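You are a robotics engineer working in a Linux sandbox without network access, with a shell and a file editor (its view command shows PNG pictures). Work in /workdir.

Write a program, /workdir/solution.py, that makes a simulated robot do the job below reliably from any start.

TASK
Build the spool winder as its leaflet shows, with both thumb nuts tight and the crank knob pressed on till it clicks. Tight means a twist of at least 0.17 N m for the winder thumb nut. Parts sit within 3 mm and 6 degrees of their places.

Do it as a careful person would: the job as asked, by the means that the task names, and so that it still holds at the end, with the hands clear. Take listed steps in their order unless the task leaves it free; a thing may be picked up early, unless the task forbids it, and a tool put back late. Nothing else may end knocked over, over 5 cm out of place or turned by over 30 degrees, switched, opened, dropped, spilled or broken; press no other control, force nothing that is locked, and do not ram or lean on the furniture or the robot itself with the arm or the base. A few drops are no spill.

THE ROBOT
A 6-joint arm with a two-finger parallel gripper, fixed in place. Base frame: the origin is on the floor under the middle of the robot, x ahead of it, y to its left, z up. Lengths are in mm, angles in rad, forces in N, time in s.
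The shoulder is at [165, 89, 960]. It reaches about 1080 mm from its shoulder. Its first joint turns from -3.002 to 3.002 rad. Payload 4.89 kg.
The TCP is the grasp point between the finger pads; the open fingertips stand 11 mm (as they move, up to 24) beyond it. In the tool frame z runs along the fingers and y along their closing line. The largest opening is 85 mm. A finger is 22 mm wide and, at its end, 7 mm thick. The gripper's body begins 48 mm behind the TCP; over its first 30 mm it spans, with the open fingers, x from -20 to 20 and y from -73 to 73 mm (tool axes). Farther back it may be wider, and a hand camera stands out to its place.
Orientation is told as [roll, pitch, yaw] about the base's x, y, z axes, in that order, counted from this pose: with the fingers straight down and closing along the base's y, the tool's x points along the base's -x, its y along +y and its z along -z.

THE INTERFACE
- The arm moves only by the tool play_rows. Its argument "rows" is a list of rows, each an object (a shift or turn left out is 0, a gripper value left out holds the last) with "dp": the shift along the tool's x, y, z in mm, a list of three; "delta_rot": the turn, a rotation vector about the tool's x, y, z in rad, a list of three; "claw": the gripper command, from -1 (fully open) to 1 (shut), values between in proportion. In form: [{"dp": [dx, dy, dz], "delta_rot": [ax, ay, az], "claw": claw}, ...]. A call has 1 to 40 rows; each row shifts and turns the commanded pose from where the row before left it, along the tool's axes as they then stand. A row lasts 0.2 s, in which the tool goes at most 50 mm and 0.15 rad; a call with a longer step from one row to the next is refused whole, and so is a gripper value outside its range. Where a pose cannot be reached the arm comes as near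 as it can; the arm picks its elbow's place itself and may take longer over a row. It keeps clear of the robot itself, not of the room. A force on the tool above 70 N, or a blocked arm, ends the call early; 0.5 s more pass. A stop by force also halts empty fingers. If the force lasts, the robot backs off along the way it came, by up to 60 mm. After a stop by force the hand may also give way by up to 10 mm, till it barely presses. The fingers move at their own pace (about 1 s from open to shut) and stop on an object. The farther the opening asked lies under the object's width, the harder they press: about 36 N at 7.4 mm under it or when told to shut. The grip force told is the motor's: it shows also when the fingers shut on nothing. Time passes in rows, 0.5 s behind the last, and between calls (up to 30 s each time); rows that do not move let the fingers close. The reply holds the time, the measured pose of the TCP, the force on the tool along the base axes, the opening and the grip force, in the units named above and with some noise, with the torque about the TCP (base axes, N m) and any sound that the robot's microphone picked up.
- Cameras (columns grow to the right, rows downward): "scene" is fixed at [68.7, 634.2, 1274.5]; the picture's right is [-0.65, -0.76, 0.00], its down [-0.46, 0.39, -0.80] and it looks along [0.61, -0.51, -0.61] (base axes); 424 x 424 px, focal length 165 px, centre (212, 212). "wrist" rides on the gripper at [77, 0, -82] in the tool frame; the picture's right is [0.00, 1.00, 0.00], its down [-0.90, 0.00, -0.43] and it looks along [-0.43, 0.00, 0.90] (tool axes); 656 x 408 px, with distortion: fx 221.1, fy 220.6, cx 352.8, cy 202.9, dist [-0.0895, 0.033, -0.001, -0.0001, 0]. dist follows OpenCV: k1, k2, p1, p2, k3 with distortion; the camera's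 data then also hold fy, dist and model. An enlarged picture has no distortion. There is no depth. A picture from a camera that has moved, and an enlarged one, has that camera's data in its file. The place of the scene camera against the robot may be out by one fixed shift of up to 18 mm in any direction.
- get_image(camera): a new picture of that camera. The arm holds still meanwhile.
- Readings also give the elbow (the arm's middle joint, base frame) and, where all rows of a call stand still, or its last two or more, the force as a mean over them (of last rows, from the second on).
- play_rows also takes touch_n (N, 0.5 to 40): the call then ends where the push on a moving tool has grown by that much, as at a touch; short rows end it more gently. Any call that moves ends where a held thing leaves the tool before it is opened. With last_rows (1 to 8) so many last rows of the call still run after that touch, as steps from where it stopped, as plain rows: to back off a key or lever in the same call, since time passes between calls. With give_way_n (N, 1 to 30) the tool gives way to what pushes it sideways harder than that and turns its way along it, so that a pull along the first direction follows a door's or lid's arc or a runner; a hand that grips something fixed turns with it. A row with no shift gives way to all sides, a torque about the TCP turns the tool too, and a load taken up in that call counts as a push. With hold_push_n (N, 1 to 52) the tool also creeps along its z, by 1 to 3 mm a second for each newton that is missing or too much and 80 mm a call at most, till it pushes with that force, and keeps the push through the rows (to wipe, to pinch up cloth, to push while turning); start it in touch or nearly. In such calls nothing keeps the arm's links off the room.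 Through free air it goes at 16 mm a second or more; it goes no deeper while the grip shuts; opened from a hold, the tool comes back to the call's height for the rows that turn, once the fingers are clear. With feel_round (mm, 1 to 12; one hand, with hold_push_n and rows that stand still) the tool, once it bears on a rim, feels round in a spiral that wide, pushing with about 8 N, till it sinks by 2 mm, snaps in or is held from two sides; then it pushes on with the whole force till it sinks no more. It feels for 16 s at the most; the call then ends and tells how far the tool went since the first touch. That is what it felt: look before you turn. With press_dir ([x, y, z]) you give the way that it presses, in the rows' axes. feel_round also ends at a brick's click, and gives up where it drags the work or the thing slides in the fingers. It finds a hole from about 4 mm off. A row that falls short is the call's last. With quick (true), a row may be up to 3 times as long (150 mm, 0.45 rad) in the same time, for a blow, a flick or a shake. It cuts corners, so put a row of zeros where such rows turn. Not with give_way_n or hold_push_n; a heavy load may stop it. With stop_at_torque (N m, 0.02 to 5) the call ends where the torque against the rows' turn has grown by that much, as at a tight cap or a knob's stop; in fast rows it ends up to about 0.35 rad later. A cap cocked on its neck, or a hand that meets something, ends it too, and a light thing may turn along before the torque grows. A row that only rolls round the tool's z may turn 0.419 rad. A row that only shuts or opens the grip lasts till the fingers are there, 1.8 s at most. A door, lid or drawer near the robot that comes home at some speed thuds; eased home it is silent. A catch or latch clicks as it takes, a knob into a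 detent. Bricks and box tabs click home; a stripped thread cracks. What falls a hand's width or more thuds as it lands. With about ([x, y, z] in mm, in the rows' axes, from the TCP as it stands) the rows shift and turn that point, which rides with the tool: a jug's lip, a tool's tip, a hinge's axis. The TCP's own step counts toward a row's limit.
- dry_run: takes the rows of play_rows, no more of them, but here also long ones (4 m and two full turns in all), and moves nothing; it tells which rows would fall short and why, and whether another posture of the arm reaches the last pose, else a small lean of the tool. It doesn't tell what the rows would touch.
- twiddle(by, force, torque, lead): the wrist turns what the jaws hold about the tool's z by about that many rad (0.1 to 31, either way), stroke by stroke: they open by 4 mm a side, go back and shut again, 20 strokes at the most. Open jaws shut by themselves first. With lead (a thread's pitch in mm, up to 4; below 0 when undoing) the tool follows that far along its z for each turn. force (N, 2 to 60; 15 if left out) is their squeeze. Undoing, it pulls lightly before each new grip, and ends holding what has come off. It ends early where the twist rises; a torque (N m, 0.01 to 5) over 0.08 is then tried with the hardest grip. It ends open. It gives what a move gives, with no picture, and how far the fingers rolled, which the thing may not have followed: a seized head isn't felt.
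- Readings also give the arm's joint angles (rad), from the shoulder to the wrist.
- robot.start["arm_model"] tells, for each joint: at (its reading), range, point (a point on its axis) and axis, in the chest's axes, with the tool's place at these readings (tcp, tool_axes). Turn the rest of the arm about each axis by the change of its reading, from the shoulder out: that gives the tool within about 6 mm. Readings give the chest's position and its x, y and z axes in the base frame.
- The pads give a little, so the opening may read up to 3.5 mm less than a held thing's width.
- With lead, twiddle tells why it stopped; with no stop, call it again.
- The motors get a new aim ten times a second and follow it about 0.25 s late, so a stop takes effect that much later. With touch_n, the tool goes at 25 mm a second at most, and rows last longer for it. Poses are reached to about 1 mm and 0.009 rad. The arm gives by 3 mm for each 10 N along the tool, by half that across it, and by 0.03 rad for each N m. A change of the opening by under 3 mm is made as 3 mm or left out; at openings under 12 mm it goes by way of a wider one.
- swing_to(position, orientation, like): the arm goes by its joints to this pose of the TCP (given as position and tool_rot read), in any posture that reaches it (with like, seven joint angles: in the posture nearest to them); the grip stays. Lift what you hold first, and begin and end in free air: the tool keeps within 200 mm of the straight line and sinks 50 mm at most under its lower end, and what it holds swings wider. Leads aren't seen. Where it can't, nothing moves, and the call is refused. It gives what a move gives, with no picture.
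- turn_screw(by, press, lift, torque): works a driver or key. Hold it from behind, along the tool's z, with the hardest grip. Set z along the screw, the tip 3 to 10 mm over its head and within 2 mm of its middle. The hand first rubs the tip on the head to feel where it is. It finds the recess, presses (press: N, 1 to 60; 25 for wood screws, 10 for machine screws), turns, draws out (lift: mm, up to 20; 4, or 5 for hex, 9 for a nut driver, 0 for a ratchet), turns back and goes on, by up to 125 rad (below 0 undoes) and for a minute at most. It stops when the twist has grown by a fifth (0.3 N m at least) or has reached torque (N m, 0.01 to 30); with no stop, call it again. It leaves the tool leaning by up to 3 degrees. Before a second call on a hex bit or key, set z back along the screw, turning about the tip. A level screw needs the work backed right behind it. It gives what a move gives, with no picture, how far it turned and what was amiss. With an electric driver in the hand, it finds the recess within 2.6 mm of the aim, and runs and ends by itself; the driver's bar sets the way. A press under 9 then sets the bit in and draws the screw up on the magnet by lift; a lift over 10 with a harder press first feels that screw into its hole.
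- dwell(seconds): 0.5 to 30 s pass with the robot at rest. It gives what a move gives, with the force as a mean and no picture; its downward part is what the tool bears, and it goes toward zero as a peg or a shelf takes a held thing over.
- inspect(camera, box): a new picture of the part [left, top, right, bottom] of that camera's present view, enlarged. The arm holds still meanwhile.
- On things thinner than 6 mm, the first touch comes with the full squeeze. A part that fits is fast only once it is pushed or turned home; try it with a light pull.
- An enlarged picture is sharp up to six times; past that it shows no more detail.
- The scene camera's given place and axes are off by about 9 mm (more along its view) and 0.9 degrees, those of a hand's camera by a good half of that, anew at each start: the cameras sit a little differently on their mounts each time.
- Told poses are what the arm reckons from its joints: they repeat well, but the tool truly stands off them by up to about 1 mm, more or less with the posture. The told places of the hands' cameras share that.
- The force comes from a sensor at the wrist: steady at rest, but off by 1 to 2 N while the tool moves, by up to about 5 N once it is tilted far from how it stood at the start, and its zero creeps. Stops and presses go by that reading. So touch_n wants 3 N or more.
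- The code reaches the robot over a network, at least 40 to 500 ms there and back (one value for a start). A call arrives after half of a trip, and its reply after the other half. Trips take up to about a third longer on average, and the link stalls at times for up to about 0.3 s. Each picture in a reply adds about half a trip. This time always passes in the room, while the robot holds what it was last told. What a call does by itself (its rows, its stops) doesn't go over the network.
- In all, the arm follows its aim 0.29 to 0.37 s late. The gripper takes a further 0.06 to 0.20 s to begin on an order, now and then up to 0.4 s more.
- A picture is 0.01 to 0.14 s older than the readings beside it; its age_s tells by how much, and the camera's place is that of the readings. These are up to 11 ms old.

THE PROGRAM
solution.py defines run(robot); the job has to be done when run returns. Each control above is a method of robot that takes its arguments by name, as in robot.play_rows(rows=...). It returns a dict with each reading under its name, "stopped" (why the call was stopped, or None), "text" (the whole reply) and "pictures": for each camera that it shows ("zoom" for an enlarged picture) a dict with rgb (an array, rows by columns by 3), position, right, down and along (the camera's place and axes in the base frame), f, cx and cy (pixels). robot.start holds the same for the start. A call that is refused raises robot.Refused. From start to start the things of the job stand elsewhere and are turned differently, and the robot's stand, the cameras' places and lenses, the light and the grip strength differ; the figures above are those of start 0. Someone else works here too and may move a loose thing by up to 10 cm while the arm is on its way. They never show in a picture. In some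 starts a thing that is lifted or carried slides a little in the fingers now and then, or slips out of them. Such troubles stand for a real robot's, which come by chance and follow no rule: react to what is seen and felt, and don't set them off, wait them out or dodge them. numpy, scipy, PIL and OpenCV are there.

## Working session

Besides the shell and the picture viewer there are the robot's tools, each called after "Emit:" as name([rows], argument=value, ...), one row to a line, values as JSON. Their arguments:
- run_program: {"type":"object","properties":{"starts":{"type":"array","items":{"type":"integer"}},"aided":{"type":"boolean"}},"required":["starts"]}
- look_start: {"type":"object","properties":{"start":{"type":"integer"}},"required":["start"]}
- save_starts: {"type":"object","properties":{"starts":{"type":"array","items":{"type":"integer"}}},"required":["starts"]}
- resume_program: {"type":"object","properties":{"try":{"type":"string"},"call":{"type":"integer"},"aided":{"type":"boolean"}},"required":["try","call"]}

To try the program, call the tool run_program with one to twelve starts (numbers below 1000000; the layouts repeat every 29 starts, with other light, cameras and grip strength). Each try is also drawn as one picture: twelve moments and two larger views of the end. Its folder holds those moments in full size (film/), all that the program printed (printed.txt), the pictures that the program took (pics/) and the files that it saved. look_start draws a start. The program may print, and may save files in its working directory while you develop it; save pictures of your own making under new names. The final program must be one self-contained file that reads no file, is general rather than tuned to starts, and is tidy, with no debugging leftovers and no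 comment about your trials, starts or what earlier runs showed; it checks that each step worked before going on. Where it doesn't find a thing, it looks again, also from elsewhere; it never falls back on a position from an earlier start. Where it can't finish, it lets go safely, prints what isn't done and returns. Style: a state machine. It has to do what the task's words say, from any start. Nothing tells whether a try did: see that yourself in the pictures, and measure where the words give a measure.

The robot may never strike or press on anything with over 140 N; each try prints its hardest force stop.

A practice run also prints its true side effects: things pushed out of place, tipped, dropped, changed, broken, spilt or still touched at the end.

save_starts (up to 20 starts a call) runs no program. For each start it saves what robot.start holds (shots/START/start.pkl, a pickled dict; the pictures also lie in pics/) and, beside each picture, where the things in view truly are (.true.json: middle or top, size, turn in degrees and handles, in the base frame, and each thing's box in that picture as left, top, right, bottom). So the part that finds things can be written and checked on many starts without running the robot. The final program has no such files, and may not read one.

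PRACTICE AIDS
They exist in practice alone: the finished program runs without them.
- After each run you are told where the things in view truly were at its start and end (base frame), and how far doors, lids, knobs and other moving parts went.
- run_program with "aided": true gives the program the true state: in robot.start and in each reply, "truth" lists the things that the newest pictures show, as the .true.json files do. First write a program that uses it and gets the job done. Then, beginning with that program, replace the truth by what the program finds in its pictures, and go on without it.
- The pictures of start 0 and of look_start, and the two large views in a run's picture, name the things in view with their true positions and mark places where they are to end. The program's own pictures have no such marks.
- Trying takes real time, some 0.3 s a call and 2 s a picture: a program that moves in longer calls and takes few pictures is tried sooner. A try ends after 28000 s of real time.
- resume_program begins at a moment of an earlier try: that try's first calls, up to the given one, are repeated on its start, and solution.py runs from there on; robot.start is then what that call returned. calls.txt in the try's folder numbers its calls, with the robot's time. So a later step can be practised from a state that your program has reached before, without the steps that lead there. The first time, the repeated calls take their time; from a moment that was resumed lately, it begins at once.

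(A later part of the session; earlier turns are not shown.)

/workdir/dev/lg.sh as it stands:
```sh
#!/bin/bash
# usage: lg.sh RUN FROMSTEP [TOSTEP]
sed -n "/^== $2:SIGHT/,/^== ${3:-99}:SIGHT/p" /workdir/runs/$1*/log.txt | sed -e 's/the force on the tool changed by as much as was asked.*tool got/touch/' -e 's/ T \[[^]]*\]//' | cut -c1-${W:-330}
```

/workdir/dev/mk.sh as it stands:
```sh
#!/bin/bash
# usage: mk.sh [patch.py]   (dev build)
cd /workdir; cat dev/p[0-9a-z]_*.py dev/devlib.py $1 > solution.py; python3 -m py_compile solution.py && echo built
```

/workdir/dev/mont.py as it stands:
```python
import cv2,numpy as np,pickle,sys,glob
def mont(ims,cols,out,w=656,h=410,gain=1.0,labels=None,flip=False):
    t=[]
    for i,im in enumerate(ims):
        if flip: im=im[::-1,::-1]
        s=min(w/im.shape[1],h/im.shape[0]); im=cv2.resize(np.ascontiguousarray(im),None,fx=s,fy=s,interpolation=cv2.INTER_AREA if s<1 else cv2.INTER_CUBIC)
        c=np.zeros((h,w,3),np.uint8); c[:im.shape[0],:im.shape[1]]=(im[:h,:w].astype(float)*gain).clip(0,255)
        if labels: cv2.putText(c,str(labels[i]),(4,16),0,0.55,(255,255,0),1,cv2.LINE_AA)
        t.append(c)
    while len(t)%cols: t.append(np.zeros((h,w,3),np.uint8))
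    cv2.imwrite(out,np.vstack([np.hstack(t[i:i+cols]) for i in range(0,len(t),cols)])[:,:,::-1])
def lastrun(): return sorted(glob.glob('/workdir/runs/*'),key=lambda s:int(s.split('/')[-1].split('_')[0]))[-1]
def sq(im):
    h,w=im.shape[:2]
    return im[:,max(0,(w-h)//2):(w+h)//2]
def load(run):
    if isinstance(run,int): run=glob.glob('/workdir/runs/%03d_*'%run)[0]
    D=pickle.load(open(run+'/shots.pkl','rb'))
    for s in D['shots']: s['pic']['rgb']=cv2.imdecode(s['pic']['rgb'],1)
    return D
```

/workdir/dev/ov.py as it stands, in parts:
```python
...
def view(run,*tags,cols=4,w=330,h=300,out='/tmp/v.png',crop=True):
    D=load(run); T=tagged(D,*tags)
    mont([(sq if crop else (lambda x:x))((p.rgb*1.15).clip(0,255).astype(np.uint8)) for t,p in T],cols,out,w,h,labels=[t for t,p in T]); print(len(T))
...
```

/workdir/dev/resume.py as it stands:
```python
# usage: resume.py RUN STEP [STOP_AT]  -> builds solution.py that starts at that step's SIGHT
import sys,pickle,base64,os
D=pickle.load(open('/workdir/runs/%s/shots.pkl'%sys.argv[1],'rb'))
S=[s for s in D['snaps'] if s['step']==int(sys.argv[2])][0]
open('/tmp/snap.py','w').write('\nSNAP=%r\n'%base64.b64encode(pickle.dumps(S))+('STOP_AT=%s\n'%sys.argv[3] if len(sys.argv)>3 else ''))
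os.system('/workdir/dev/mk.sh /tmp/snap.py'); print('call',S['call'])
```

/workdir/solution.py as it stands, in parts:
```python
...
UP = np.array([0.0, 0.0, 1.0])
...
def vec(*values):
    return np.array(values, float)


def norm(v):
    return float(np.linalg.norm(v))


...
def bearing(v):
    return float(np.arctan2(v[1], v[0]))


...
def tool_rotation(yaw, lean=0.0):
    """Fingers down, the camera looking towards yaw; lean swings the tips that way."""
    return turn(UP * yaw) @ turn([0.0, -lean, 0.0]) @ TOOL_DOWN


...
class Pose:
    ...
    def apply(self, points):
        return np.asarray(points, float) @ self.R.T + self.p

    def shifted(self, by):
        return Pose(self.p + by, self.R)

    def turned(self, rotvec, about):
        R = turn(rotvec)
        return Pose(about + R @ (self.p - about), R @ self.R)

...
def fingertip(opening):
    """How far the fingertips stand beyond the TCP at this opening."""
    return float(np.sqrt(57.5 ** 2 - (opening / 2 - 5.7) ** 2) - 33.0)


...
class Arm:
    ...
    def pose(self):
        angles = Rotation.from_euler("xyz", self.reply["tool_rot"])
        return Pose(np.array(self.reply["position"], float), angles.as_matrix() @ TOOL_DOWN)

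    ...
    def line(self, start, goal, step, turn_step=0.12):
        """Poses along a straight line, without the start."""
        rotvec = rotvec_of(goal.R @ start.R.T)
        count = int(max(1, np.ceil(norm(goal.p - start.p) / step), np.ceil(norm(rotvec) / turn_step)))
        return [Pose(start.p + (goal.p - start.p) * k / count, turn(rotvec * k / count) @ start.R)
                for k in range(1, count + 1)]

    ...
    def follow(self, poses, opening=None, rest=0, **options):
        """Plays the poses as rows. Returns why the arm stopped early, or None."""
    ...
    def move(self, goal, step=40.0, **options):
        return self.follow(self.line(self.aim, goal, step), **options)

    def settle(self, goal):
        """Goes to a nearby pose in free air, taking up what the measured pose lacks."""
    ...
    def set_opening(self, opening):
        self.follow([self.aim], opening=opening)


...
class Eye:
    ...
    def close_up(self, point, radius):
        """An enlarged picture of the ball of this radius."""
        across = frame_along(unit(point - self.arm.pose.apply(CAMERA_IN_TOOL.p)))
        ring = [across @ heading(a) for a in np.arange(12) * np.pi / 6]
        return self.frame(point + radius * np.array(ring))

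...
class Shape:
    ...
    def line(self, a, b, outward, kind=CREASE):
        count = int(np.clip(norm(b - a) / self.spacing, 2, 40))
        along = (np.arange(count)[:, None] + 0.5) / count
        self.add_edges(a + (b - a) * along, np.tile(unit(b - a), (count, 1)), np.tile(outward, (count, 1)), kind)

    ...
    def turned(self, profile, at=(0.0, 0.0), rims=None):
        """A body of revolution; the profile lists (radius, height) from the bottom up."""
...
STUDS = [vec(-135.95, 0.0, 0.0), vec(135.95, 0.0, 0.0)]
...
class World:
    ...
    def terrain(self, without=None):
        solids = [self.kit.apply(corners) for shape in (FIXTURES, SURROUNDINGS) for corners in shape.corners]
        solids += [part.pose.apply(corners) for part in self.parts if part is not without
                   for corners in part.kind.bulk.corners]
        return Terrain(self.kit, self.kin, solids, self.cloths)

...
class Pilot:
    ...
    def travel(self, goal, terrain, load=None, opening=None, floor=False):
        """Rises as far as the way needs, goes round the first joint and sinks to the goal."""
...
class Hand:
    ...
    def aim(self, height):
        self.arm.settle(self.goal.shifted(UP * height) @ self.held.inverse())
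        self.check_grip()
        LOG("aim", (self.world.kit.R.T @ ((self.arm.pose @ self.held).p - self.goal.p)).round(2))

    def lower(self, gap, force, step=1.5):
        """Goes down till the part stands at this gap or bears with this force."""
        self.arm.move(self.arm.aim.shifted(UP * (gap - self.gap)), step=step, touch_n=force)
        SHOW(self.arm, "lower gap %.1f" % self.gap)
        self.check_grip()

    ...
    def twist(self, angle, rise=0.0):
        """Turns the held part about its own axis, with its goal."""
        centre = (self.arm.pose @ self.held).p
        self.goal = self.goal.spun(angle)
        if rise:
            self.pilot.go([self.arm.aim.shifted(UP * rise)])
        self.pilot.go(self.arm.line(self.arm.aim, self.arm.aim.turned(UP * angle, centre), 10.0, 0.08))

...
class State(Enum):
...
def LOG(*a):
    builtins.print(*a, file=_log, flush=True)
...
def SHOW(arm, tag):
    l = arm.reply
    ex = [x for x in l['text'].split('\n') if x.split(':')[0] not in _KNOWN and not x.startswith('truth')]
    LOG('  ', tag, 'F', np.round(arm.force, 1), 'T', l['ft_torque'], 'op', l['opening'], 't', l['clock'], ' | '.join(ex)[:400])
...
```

View /workdir/runs/018_start0/film.png

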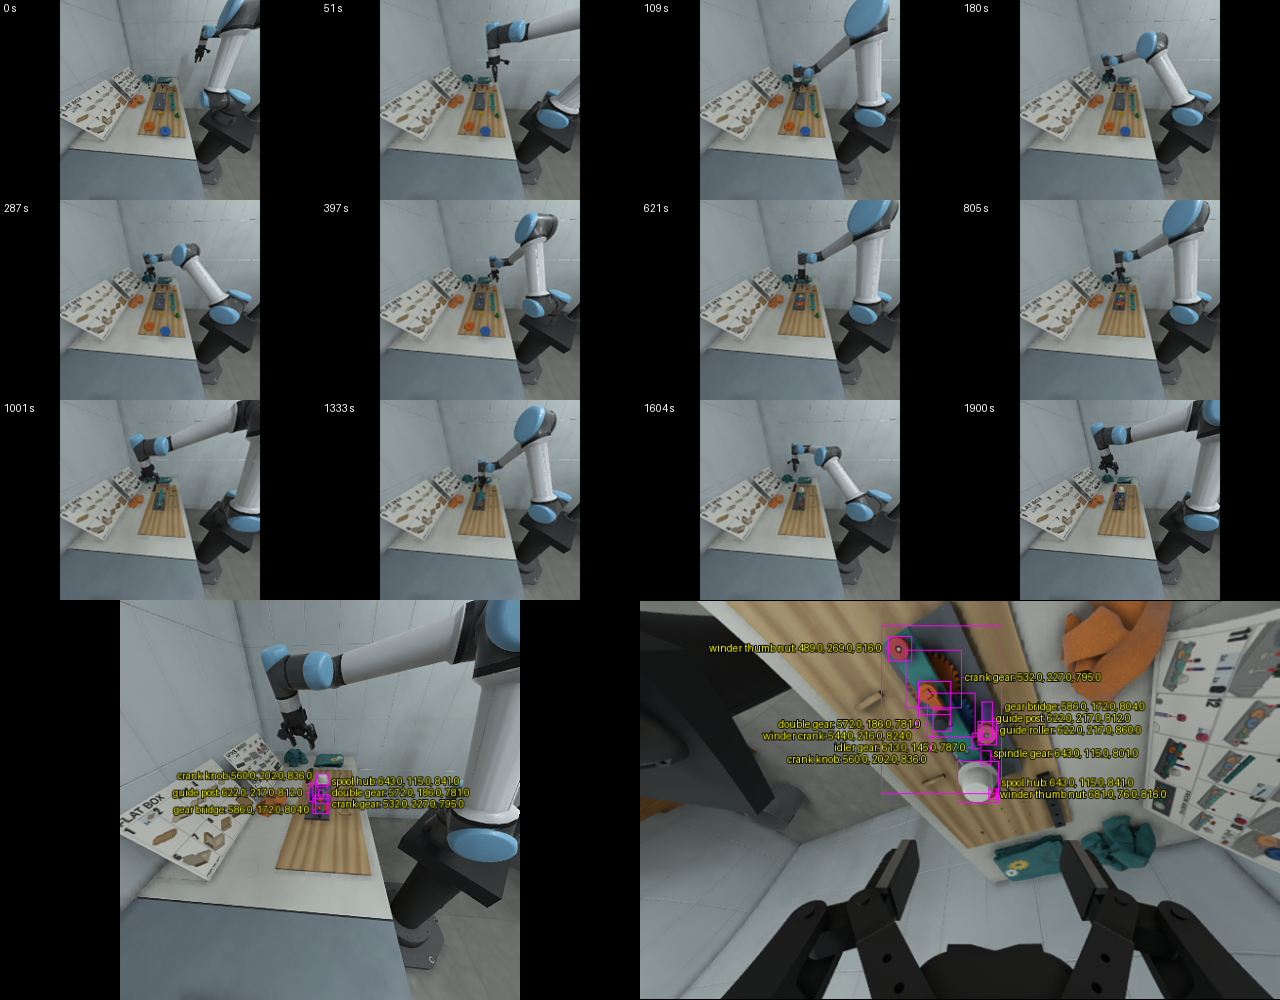

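```bash
cd /workdir && cp -r dev /tmp/dev_bak_018
python3 - <<'EOF'
import pickle
D=pickle.load(open('/workdir/runs/018_start0/shots.pkl','rb'))
for c in D['calls']:
    if c[2]=='twiddle' and c[1].startswith('13'): print(c[0],c[3],' | '.join(l for l in c[5].split('\n') if l.split(':')[0] in('position','tool_rot','ft_torque','joint angles') or 'allow' in l))
for c in D['calls']:
    if c[1] in ('18:PICK','18:SET_DOWN','18:RECOVER') and c[0]<729: print(c[0],c[1],c[3],c[4],' | '.join(l for l in c[5].split('\n') if l.split(':')[0] in('position','opening') or 'stopped' in l or 'heard' in l)[:200])
EOF
python3 - <<'EOF'
exec(open('/workdir/dev/ov.py').read())
view('runs/018_start0','15:CHECK','16:CHECK','18:SET_DOWN','18:FIT','18:CHECK','13:CHECK','12:CHECK',cols=5,w=300,h=300)
EOF
```

```text
557 {'by': 31.0, 'force': 15.0, 'torque': 0.25, 'lead': 1.0} position: [489.4, 269.0, 843.5] | tool_rot: [-0.011, 0.002, -2.362] | ft_torque: [0.06, 0.01, 0.01] | joint angles: [0.286, 0.279, 0.0, 2.098, 2.374, 1.562, 2.649]
558 {'by': 31.0, 'force': 15.0, 'torque': 0.25, 'lead': 1.0} position: [489.1, 268.9, 841.7] | tool_rot: [0.007, 0.003, -2.363] | ft_torque: [-0.04, -0.03, 0.0] | joint angles: [0.295, 0.281, 0.0, 2.103, 2.391, 1.576, 2.658]
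559 {'by': 31.0, 'force': 15.0, 'torque': 0.25, 'lead': 1.0} position: [489.3, 269.0, 841.2] | tool_rot: [-0.009, -0.005, 0.272] | ft_torque: [0.01, 0.03, 0.0] | joint angles: [0.297, 0.284, 0.0, 2.103, 2.393, 1.58, 0.024]
715 18:PICK {} 7 position: [917.1, 97.0, 816.8] | opening: 32.4
716 18:PICK {} 2 position: [916.9, 97.3, 797.0] | opening: 32.4
718 18:PICK {'touch_n': 6.0} 9 position: [916.9, 97.2, 767.2] | opening: 32.4
719 18:PICK {} 1 position: [917.0, 97.2, 767.3] | opening: 20.9
720 18:PICK {} 3 position: [917.0, 97.4, 784.9] | opening: 20.9
721 18:SET_DOWN {} 2 position: [917.0, 97.3, 807.1] | opening: 20.9
722 18:SET_DOWN {} 22 position: [517.3, 91.7, 824.4] | opening: 20.9
723 18:SET_DOWN {} 3 position: [517.6, 91.3, 794.6] | opening: 20.9
725 18:RECOVER {} 1 position: [517.5, 91.3, 813.7] | opening: 20.9
726 18:RECOVER {} 22 position: [916.2, 98.9, 806.3] | opening: 20.5
727 18:RECOVER {} 2 position: [916.3, 99.2, 797.5] | opening: 20.5
728 18:RECOVER {'touch_n': 4.0} 23 position: [918.7, 99.5, 783.8] | opening: 0.0 | stopped in row 16: the force on the tool changed by as much as was asked; the commanded pose now lies on the row's line, as far along as the tool got
13
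```

View /tmp/v.png

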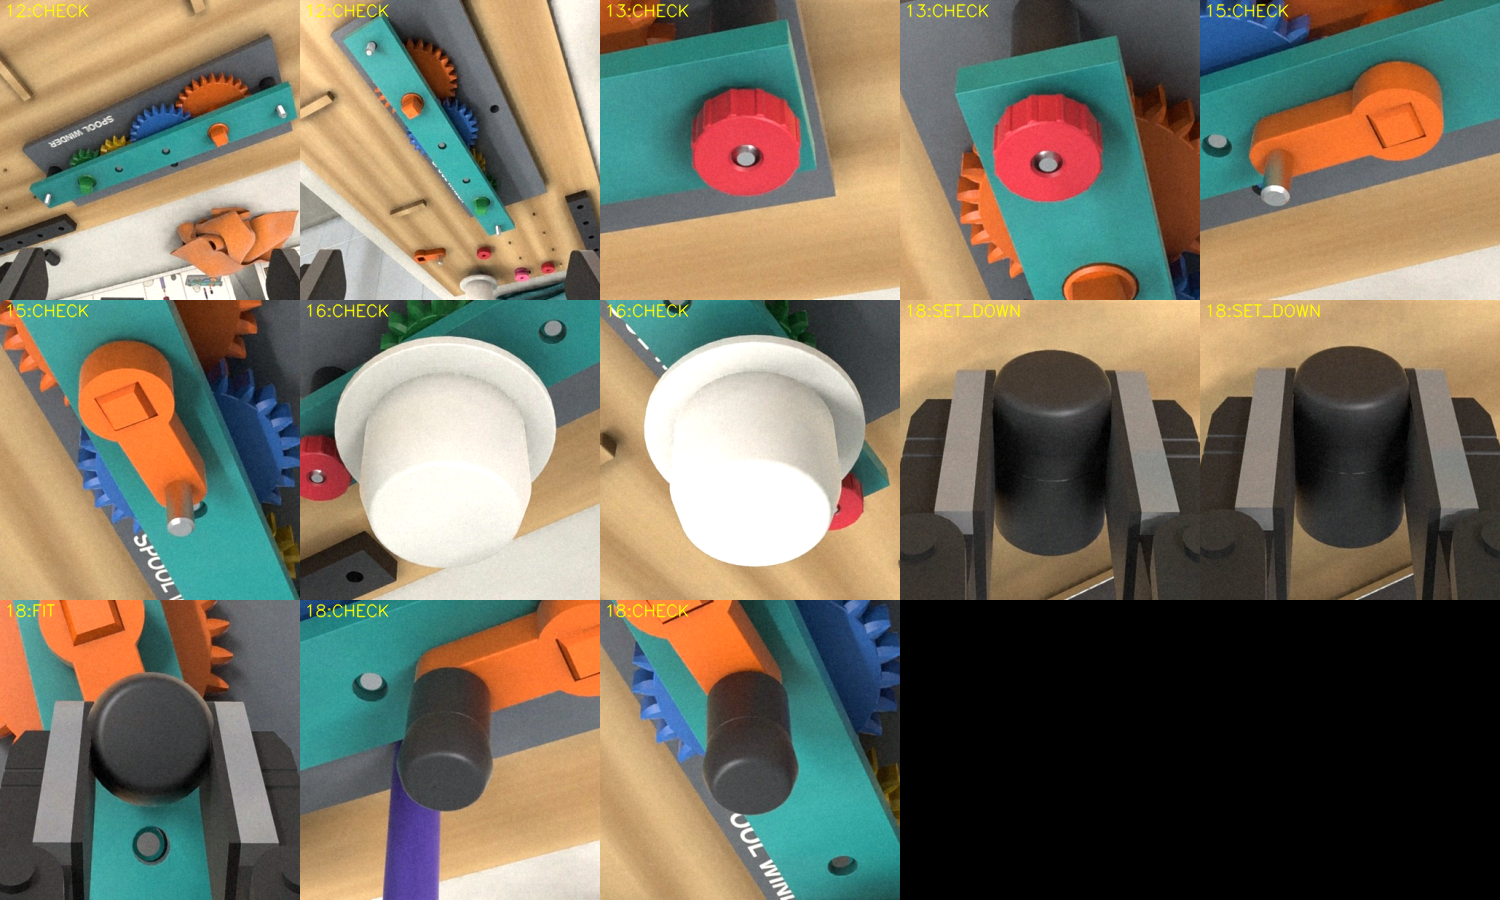

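```bash
cd /workdir && python3 dev/resume.py 018_start0 16 16 && cat >> solution.py <<'EOF'
def PATCH(b):
    def fit_hub(self, travel):
        arm = self.arm; out = []
        for k in range(13):
            self.lower(travel - 7.0, 5.0, step=1.0); out.append(round(travel - self.gap, 1))
            self.twist(0.14, rise=3.0 + travel - self.gap)
        LOG('depths', out)
        for way in (-1, -1, 1):
            self.twist(way * 0.5); self.lower(travel - 7.0, 4.0, step=1.0); LOG('start depth %.1f' % (travel - self.gap))
            for k in range(4):
                if travel - self.gap > 5: break
                c = (arm.pose @ self.held).p
                arm.follow(arm.line(arm.aim, arm.aim.turned(UP * way * 0.42, c), 10, 0.06), hold_push_n=3.0); arm.aim = arm.pose
                SHOW(arm, 'roll depth %.1f' % (travel - self.gap))
            p = b.eye.close_up(b.world.kit.apply([-60, 0, 50]), 50)
            LOG([(t['name'], t['yaw']) for t in b.robot.shots[-1]['truth'] if 'gear' in t['name'] or 'crank' in t['name'] or 'hub' in t['name']])
            if way == 1: self.lower(-1.5, 6.0); break
            self.twist(0.01, rise=3.0 + travel - self.gap)
    b.steps[16].fit = fit_hub
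    leave = b.leave
    def test():
        arm, kit = b.arm, b.world.kit
        tool = Pose(kit.apply(STUDS[0] + UP * (48 + fingertip(24))), tool_rotation(b.away + np.pi / 2 - 3.14))
        b.pilot.travel(tool.shifted(UP * 30), b.world.terrain(), opening=36); arm.settle(tool); arm.set_opening(0)
        def sweep(way, n):
            out = []
            for k in range(n):
                arm.follow([arm.aim.turned(-UP * way * 0.035, arm.aim.p)], rest=2)
                out.append((round(np.degrees(bearing(arm.pose.R[:, 0]))), arm.reply['ft_torque'][2]))
                if 'heard' in arm.reply['text']: SHOW(arm, 'sound')
                if abs(out[-1][1]) > 0.4: break
            LOG('sweep', way, out)
        sweep(1, 14); sweep(-1, 24)
        return leave()
    b.leave = test
EOF
```

```text
built
call 630
```

Emit:
resume_program(try="018_start0", call=630, aided=true)

```text
start 0: the program ran to its end; ended at 1725 s after 140 calls; force stops 0; side effects: none; picture: runs/019_start0/film.png
truly, at the start (base frame, mm): steel axle middle [806.0, 100.0, 776.0], turned -45.0 degrees; steel axle middle [836.0, 71.0, 776.0], turned -45.0 degrees; steel axle middle [865.0, 41.0, 776.0], turned -45.0 degrees; steel axle middle [895.0, 11.0, 776.0], turned -45.0 degrees; gear spacer middle [730.0, 66.0, 755.0], turned 128.0 degrees; gear spacer middle [675.0, -187.0, 755.0], turned -155.0 degrees; bridge pillar middle [795.0, -40.0, 766.0], turned 31.0 degrees; crank gear middle [396.0, 454.0, 779.0], turned -45.0 degrees; double gear middle [281.0, 394.0, 765.0], turned 85.0 degrees; idler gear middle [438.0, 300.0, 759.0], turned 57.0 degrees; spindle gear middle [323.0, 211.0, 773.0], turned -117.0 degrees; gear bridge middle [497.0,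 84.0, 764.0], turned -45.0 degrees; winder crank middle [633.0, -98.0, 763.0], turned 34.0 degrees; spool hub middle [742.0, -147.0, 780.0], turned -45.0 degrees; winder thumb nut middle [721.0, -62.0, 756.0], turned -154.0 degrees; crank knob middle [917.0, 96.0, 750.0], turned -129.0 degrees
truly, at the end (base frame, mm): steel axle middle [612.0, 145.0, 780.0], turned -36.0 degrees; bridge pillar middle [489.0, 268.0, 782.0], turned 91.0 degrees; crank gear middle [532.0, 227.0, 795.0], turned -37.0 degrees; double gear middle [572.0, 186.0, 781.0], turned 29.0 degrees; spindle gear middle [643.0, 115.0, 801.0], turned -165.0 degrees; gear bridge middle [586.0, 172.0, 804.0], turned -45.0 degrees; winder crank middle [545.0, 217.0, 824.0], turned -37.0 degrees; spool hub middle [643.0, 115.0, 841.0], turned 16.0 degrees; guide roller middle [817.0, -109.0, 757.0], turned -25.0 degrees; winder thumb nut middle [489.0, 269.0, 816.0], turned 77.0 degrees; winder thumb nut middle [681.0, 76.0, 816.0], turned -179.0 degrees; winder base middle [595.0, 181.0, 786.0], turned -45.0 degrees; winder kit board middle [566.0, 150.0, 751.0], turned -45.0 degrees; towel middle [753.0, 359.0, 767.0], its own corners [[711.0, 317.0, 741.0], [804.0, 311.0, 759.0], [724.0, 299.0, 790.0], [671.0, 451.0, 741.0]], 22% lying open
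Not done: guide post, crank knob, guide roller
calls 770 pics 11 clock 1725.2 real 341
```

```bash
cd /workdir && ls runs | tail -2; dev/lg.sh 019 16 | grep -v "^last look\|   grip\|^aim\|lower gap" | sed 's/np.float64//g' | cut -c1-600; grep "sweep" runs/019*/log.txt | cut -c1-900
```

```text
018_start0
019_start0
== 16:SIGHT spool hub call 630 clock 1506.8 real 0
sight q 0.64 [-0.46 -0.51 -0.03]
locate spool hub 2 False q 0.68 lead 0.46 tilt 0
plan spool hub cost 0.52 slant 0 open 64.0 64.0 drop 0.0 
in hand q 0.61 share 0.87 [-1.02  0.65  3.37] [-0.2  0.8  0. ]
depths [(0.9), (1.5), (2.2), (6.6), (3.0), (2.3), (1.6), (0.9), (0.5), (0.4), (0.4), (0.7), (1.0)]
start depth 0.4
   roll depth 1.2 F [-0.1  0.4  2.7] op 50.8 t 1615.5 
   roll depth 3.8 F [0.4 0.6 0. ] op 50.8 t 1617.7 
   roll depth 9.3 F [-0.3  0.8 -1. ] op 50.8 t 1619.9 
[('gear spacer', 127.0), ('gear spacer', 176.0), ('crank gear', -40.0), ('double gear', 29.0), ('idler gear', 39.0), ('spindle gear', 174.0), ('gear bridge', -45.0), ('winder crank', -40.0), ('spool hub', -9.0), ('crank knob', -129.0)]
start depth 0.9
   roll depth 0.7 F [0.3 0.4 2.9] op 50.8 t 1628.4 
   roll depth 2.0 F [ 1.4 -0.2  3. ] op 50.8 t 1630.6 
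   roll depth 5.1 F [1.1 1.1 0.3] op 50.8 t 1632.8 
[('gear spacer', 127.0), ('gear spacer', 173.0), ('crank gear', -37.0), ('double gear', 22.0), ('idler gear', 49.0), ('spindle gear', 164.0), ('gear bridge', -45.0), ('winder crank', -38.0), ('spool hub', -109.0), ('crank knob', -129.0)]
start depth 0.9
   roll depth 0.8 F [0.4 1.5 3.5] op 50.8 t 1641.7 
   roll depth 0.6 F [0.3 0.4 1.4] op 50.8 t 1643.9 
   roll depth 2.2 F [0.1 0.8 1.1] op 50.8 t 1646.0 
   roll depth 6.5 F [ 0.1  0.6 -0.5] op 50.8 t 1648.3 
[('gear spacer', 125.0), ('gear spacer', -175.0), ('crank gear', -37.0), ('double gear', 28.0), ('idler gear', 30.0), ('spindle gear', -166.0), ('gear bridge', -45.0), ('winder crank', -37.0), ('spool hub', 17.0), ('crank knob', -129.0)]
on seat q 0.64 [1.46 1.14 1.53] tilt 0.1
== 16:LEAVE spool hub call 725 clock 1661.1 real 197
sweep 1 [(133, 0.18), (131, 0.14), (129, 0.11), (127, 0.1), (126, 0.16), (123, 0.13), (122, 0.22), (119, 0.16), (117, 0.2), (115, 0.21), (114, 0.25), (111, 0.24), (110, 0.25), (107, 0.21)]
sweep -1 [(108, -0.18), (111, -0.17), (113, -0.18), (115, -0.09), (117, -0.14), (119, -0.15), (121, -0.15), (123, -0.19), (125, -0.11), (127, -0.17), (129, -0.16), (131, -0.19), (133, -0.05), (135, -0.05), (137, -0.12), (139, -0.07), (141, -0.07), (143, -0.07), (145, -0.07), (147, -0.06), (149, -0.04), (151, -0.06), (153, -0.04)
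Not done: guide post, crank knob, guide roller
calls 770 pics 11 clock 1725.2 real 341
sweep 1 [(133, 0.18), (131, 0.14), (129, 0.11), (127, 0.1), (126, 0.16), (123, 0.13), (122, 0.22), (119, 0.16), (117, 0.2), (115, 0.21), (114, 0.25), (111, 0.24), (110, 0.25), (107, 0.21)]
sweep -1 [(108, -0.18), (111, -0.17), (113, -0.18), (115, -0.09), (117, -0.14), (119, -0.15), (121, -0.15), (123, -0.19), (125, -0.11), (127, -0.17), (129, -0.16), (131, -0.19), (133, -0.05), (135, -0.05), (137, -0.12), (139, -0.07), (141, -0.07), (143, -0.07), (145, -0.07), (147, -0.06), (149, -0.04), (151, -0.06), (153, -0.04), (155, -0.04)]
```

```bash
cd /workdir && python3 dev/resume.py 018_start0 16 16 && cat >> solution.py <<'EOF'
def PATCH(b):
    def test():
        arm, kit = b.arm, b.world.kit
        def yaw(k):
            b.eye.close_up(kit.apply(STUDS[k] + UP * 52), 30)
            return [(t['yaw'], t['centre'][2]) for t in b.robot.shots[-1]['truth'] if 'nut' in t['name'] and norm(vec(*t['centre']) - kit.apply(STUDS[k] + UP * 52)) < 20]
        def probe(tool):
            arm.aim = arm.pose; arm.settle(tool); arm.set_opening(0); out = []
            for k in range(3):
                arm.follow([arm.aim.turned(-UP * 0.018, arm.aim.p)], rest=0); out.append(arm.reply['ft_torque'][2])
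            arm.set_opening(36); out.append(arm.reply['ft_torque'][2])
            return out
        for k, torques in ((0, (0.25, 0.25, 0.3, 0.35, 0.4, 0.5, 0.7, 1.0)), (1, (0.4, 0.4))):
            tool = Pose(kit.apply(STUDS[k] + UP * (48 + fingertip(24))), tool_rotation(b.away))
            b.pilot.travel(tool.shifted(UP * 30), b.world.terrain(), opening=36); arm.settle(tool)
            LOG('nut', k, yaw(k))
            for T in torques:
                arm.reply = arm.robot.twiddle(by=3.0, force=30.0, torque=T, lead=1.0); arm.aim = arm.pose
                SHOW(arm, 'T=%s' % T); y = yaw(k)
                LOG('    yaw', y, 'probe', probe(tool), yaw(k))
                if 'crack' in arm.reply['text']: break
            arm.move(arm.aim.shifted(UP * 40))
        return State.DONE
    b.find_kit = test
EOF
```

```text
built
call 630
```

Emit:
resume_program(try="018_start0", call=630, aided=true)

```text
start 0: the program ran to its end; ended at 1792 s after 113 calls; force stops 0; side effects: none; picture: runs/020_start0/film.png
truly, at the start (base frame, mm): steel axle middle [806.0, 100.0, 776.0], turned -45.0 degrees; steel axle middle [836.0, 71.0, 776.0], turned -45.0 degrees; steel axle middle [865.0, 41.0, 776.0], turned -45.0 degrees; steel axle middle [895.0, 11.0, 776.0], turned -45.0 degrees; gear spacer middle [730.0, 66.0, 755.0], turned 128.0 degrees; gear spacer middle [675.0, -187.0, 755.0], turned -155.0 degrees; bridge pillar middle [795.0, -40.0, 766.0], turned 31.0 degrees; crank gear middle [396.0, 454.0, 779.0], turned -45.0 degrees; double gear middle [281.0, 394.0, 765.0], turned 85.0 degrees; idler gear middle [438.0, 300.0, 759.0], turned 57.0 degrees; spindle gear middle [323.0, 211.0, 773.0], turned -117.0 degrees; gear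 bridge middle [497.0, 84.0, 764.0], turned -45.0 degrees; winder crank middle [633.0, -98.0, 763.0], turned 34.0 degrees; spool hub middle [742.0, -147.0, 780.0], turned -45.0 degrees; winder thumb nut middle [721.0, -62.0, 756.0], turned -154.0 degrees; crank knob middle [917.0, 96.0, 750.0], turned -129.0 degrees
truly, at the end (base frame, mm): steel axle middle [571.0, 186.0, 780.0], turned -41.0 degrees; steel axle middle [612.0, 145.0, 780.0], turned -38.0 degrees; bridge pillar middle [489.0, 269.0, 782.0], turned 91.0 degrees; bridge pillar middle [680.0, 76.0, 782.0], turned -135.0 degrees; crank gear middle [532.0, 227.0, 795.0], turned -42.0 degrees; double gear middle [572.0, 186.0, 781.0], turned 39.0 degrees; idler gear middle [612.0, 146.0, 787.0], turned 19.0 degrees; spindle gear middle [641.0, 115.0, 801.0], turned -164.0 degrees; gear bridge middle [585.0, 173.0, 804.0], turned -45.0 degrees; winder crank middle [544.0, 216.0, 824.0], turned -42.0 degrees; spool hub middle [742.0, -147.0, 780.0], turned -45.0 degrees; guide post middle [925.0, -18.0, 810.0], turned -45.0 degrees; guide roller middle [816.0, -109.0, 757.0], turned -25.0 degrees; winder thumb nut middle [489.0, 269.0, 816.0], turned 27.0 degrees; winder thumb nut middle [680.0, 76.0, 816.0], turned 166.0 degrees; winder base middle [595.0, 181.0, 786.0], turned -45.0 degrees
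calls 743 pics 22 clock 1792.2 real 256
```

```bash
cd /workdir && sed -e 's/F \[[^]]*\] //' runs/020*/log.txt | cut -c1-250
```

```text
nut 0 [(48.0, 816.0)]
   T=0.25 T [0.01, 0.0, 0.0] op 36.4 t 1526.8 fingers rolled: 0.0 | strokes: 2 | stopped: the twist at the wrist rose to the torque asked for
    yaw [(53.0, 816.0)] probe [0.12, 0.19, 0.12, -0.02] [(52.0, 816.0)]
   T=0.25 T [0.03, 0.03, 0.0] op 35.6 t 1547.7 fingers rolled: 0.0 | strokes: 2 | stopped: the twist at the wrist rose to the torque asked for
    yaw [(49.0, 816.0)] probe [0.12, 0.17, 0.11, -0.01] [(49.0, 816.0)]
   T=0.3 T [-0.06, -0.05, -0.03] op 35.6 t 1568.3 fingers rolled: 0.14 | strokes: 2 | stopped: the twist at the wrist rose to the torque asked for
    yaw [(40.0, 816.0)] probe [0.32, 0.19, 0.35, 0.01] [(40.0, 816.0)]
   T=0.35 T [0.05, 0.01, -0.02] op 35.6 t 1594.5 fingers rolled: 0.628 | strokes: 2 | stopped: the twist at the wrist rose to the torque asked for
    yaw [(38.0, 816.0)] probe [0.37, 0.25, 0.34, -0.01] [(37.0, 816.0)]
   T=0.4 T [-0.04, 0.02, -0.01] op 36.4 t 1616.1 fingers rolled: 3.002 | strokes: 2
    yaw [(33.0, 816.0)] probe [0.28, 0.29, 0.36, -0.01] [(33.0, 816.0)]
   T=0.5 T [-0.04, -0.05, 0.0] op 35.6 t 1643.9 fingers rolled: 3.002 | strokes: 2
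    yaw [(31.0, 816.0)] probe [0.26, 0.26, 0.31, -0.02] [(30.0, 816.0)]
   T=0.7 T [-0.05, 0.01, -0.01] op 35.6 t 1675.0 fingers rolled: 3.002 | strokes: 2
    yaw [(29.0, 816.0)] probe [0.17, 0.22, 0.28, -0.01] [(28.0, 816.0)]
   T=1.0 T [-0.02, 0.03, 0.02] op 35.6 t 1704.2 fingers rolled: 3.002 | strokes: 2
    yaw [(27.0, 816.0)] probe [0.1, 0.17, 0.23, -0.01] [(27.0, 816.0)]
nut 1 [(-180.0, 816.0)]
   T=0.4 T [-0.1, -0.06, 0.01] op 36.4 t 1746.2 fingers rolled: 0.977 | strokes: 2 | stopped: the twist at the wrist rose to the torque asked for
    yaw [(171.0, 816.0)] probe [0.25, 0.24, 0.34, -0.01] [(170.0, 816.0)]
   T=0.4 T [-0.03, 0.01, -0.01] op 35.6 t 1770.5 fingers rolled: 3.002 | strokes: 2
    yaw [(167.0, 816.0)] probe [0.31, 0.25, 0.35, 0.0] [(166.0, 816.0)]
calls 743 pics 22 clock 1792.2 real 256
```

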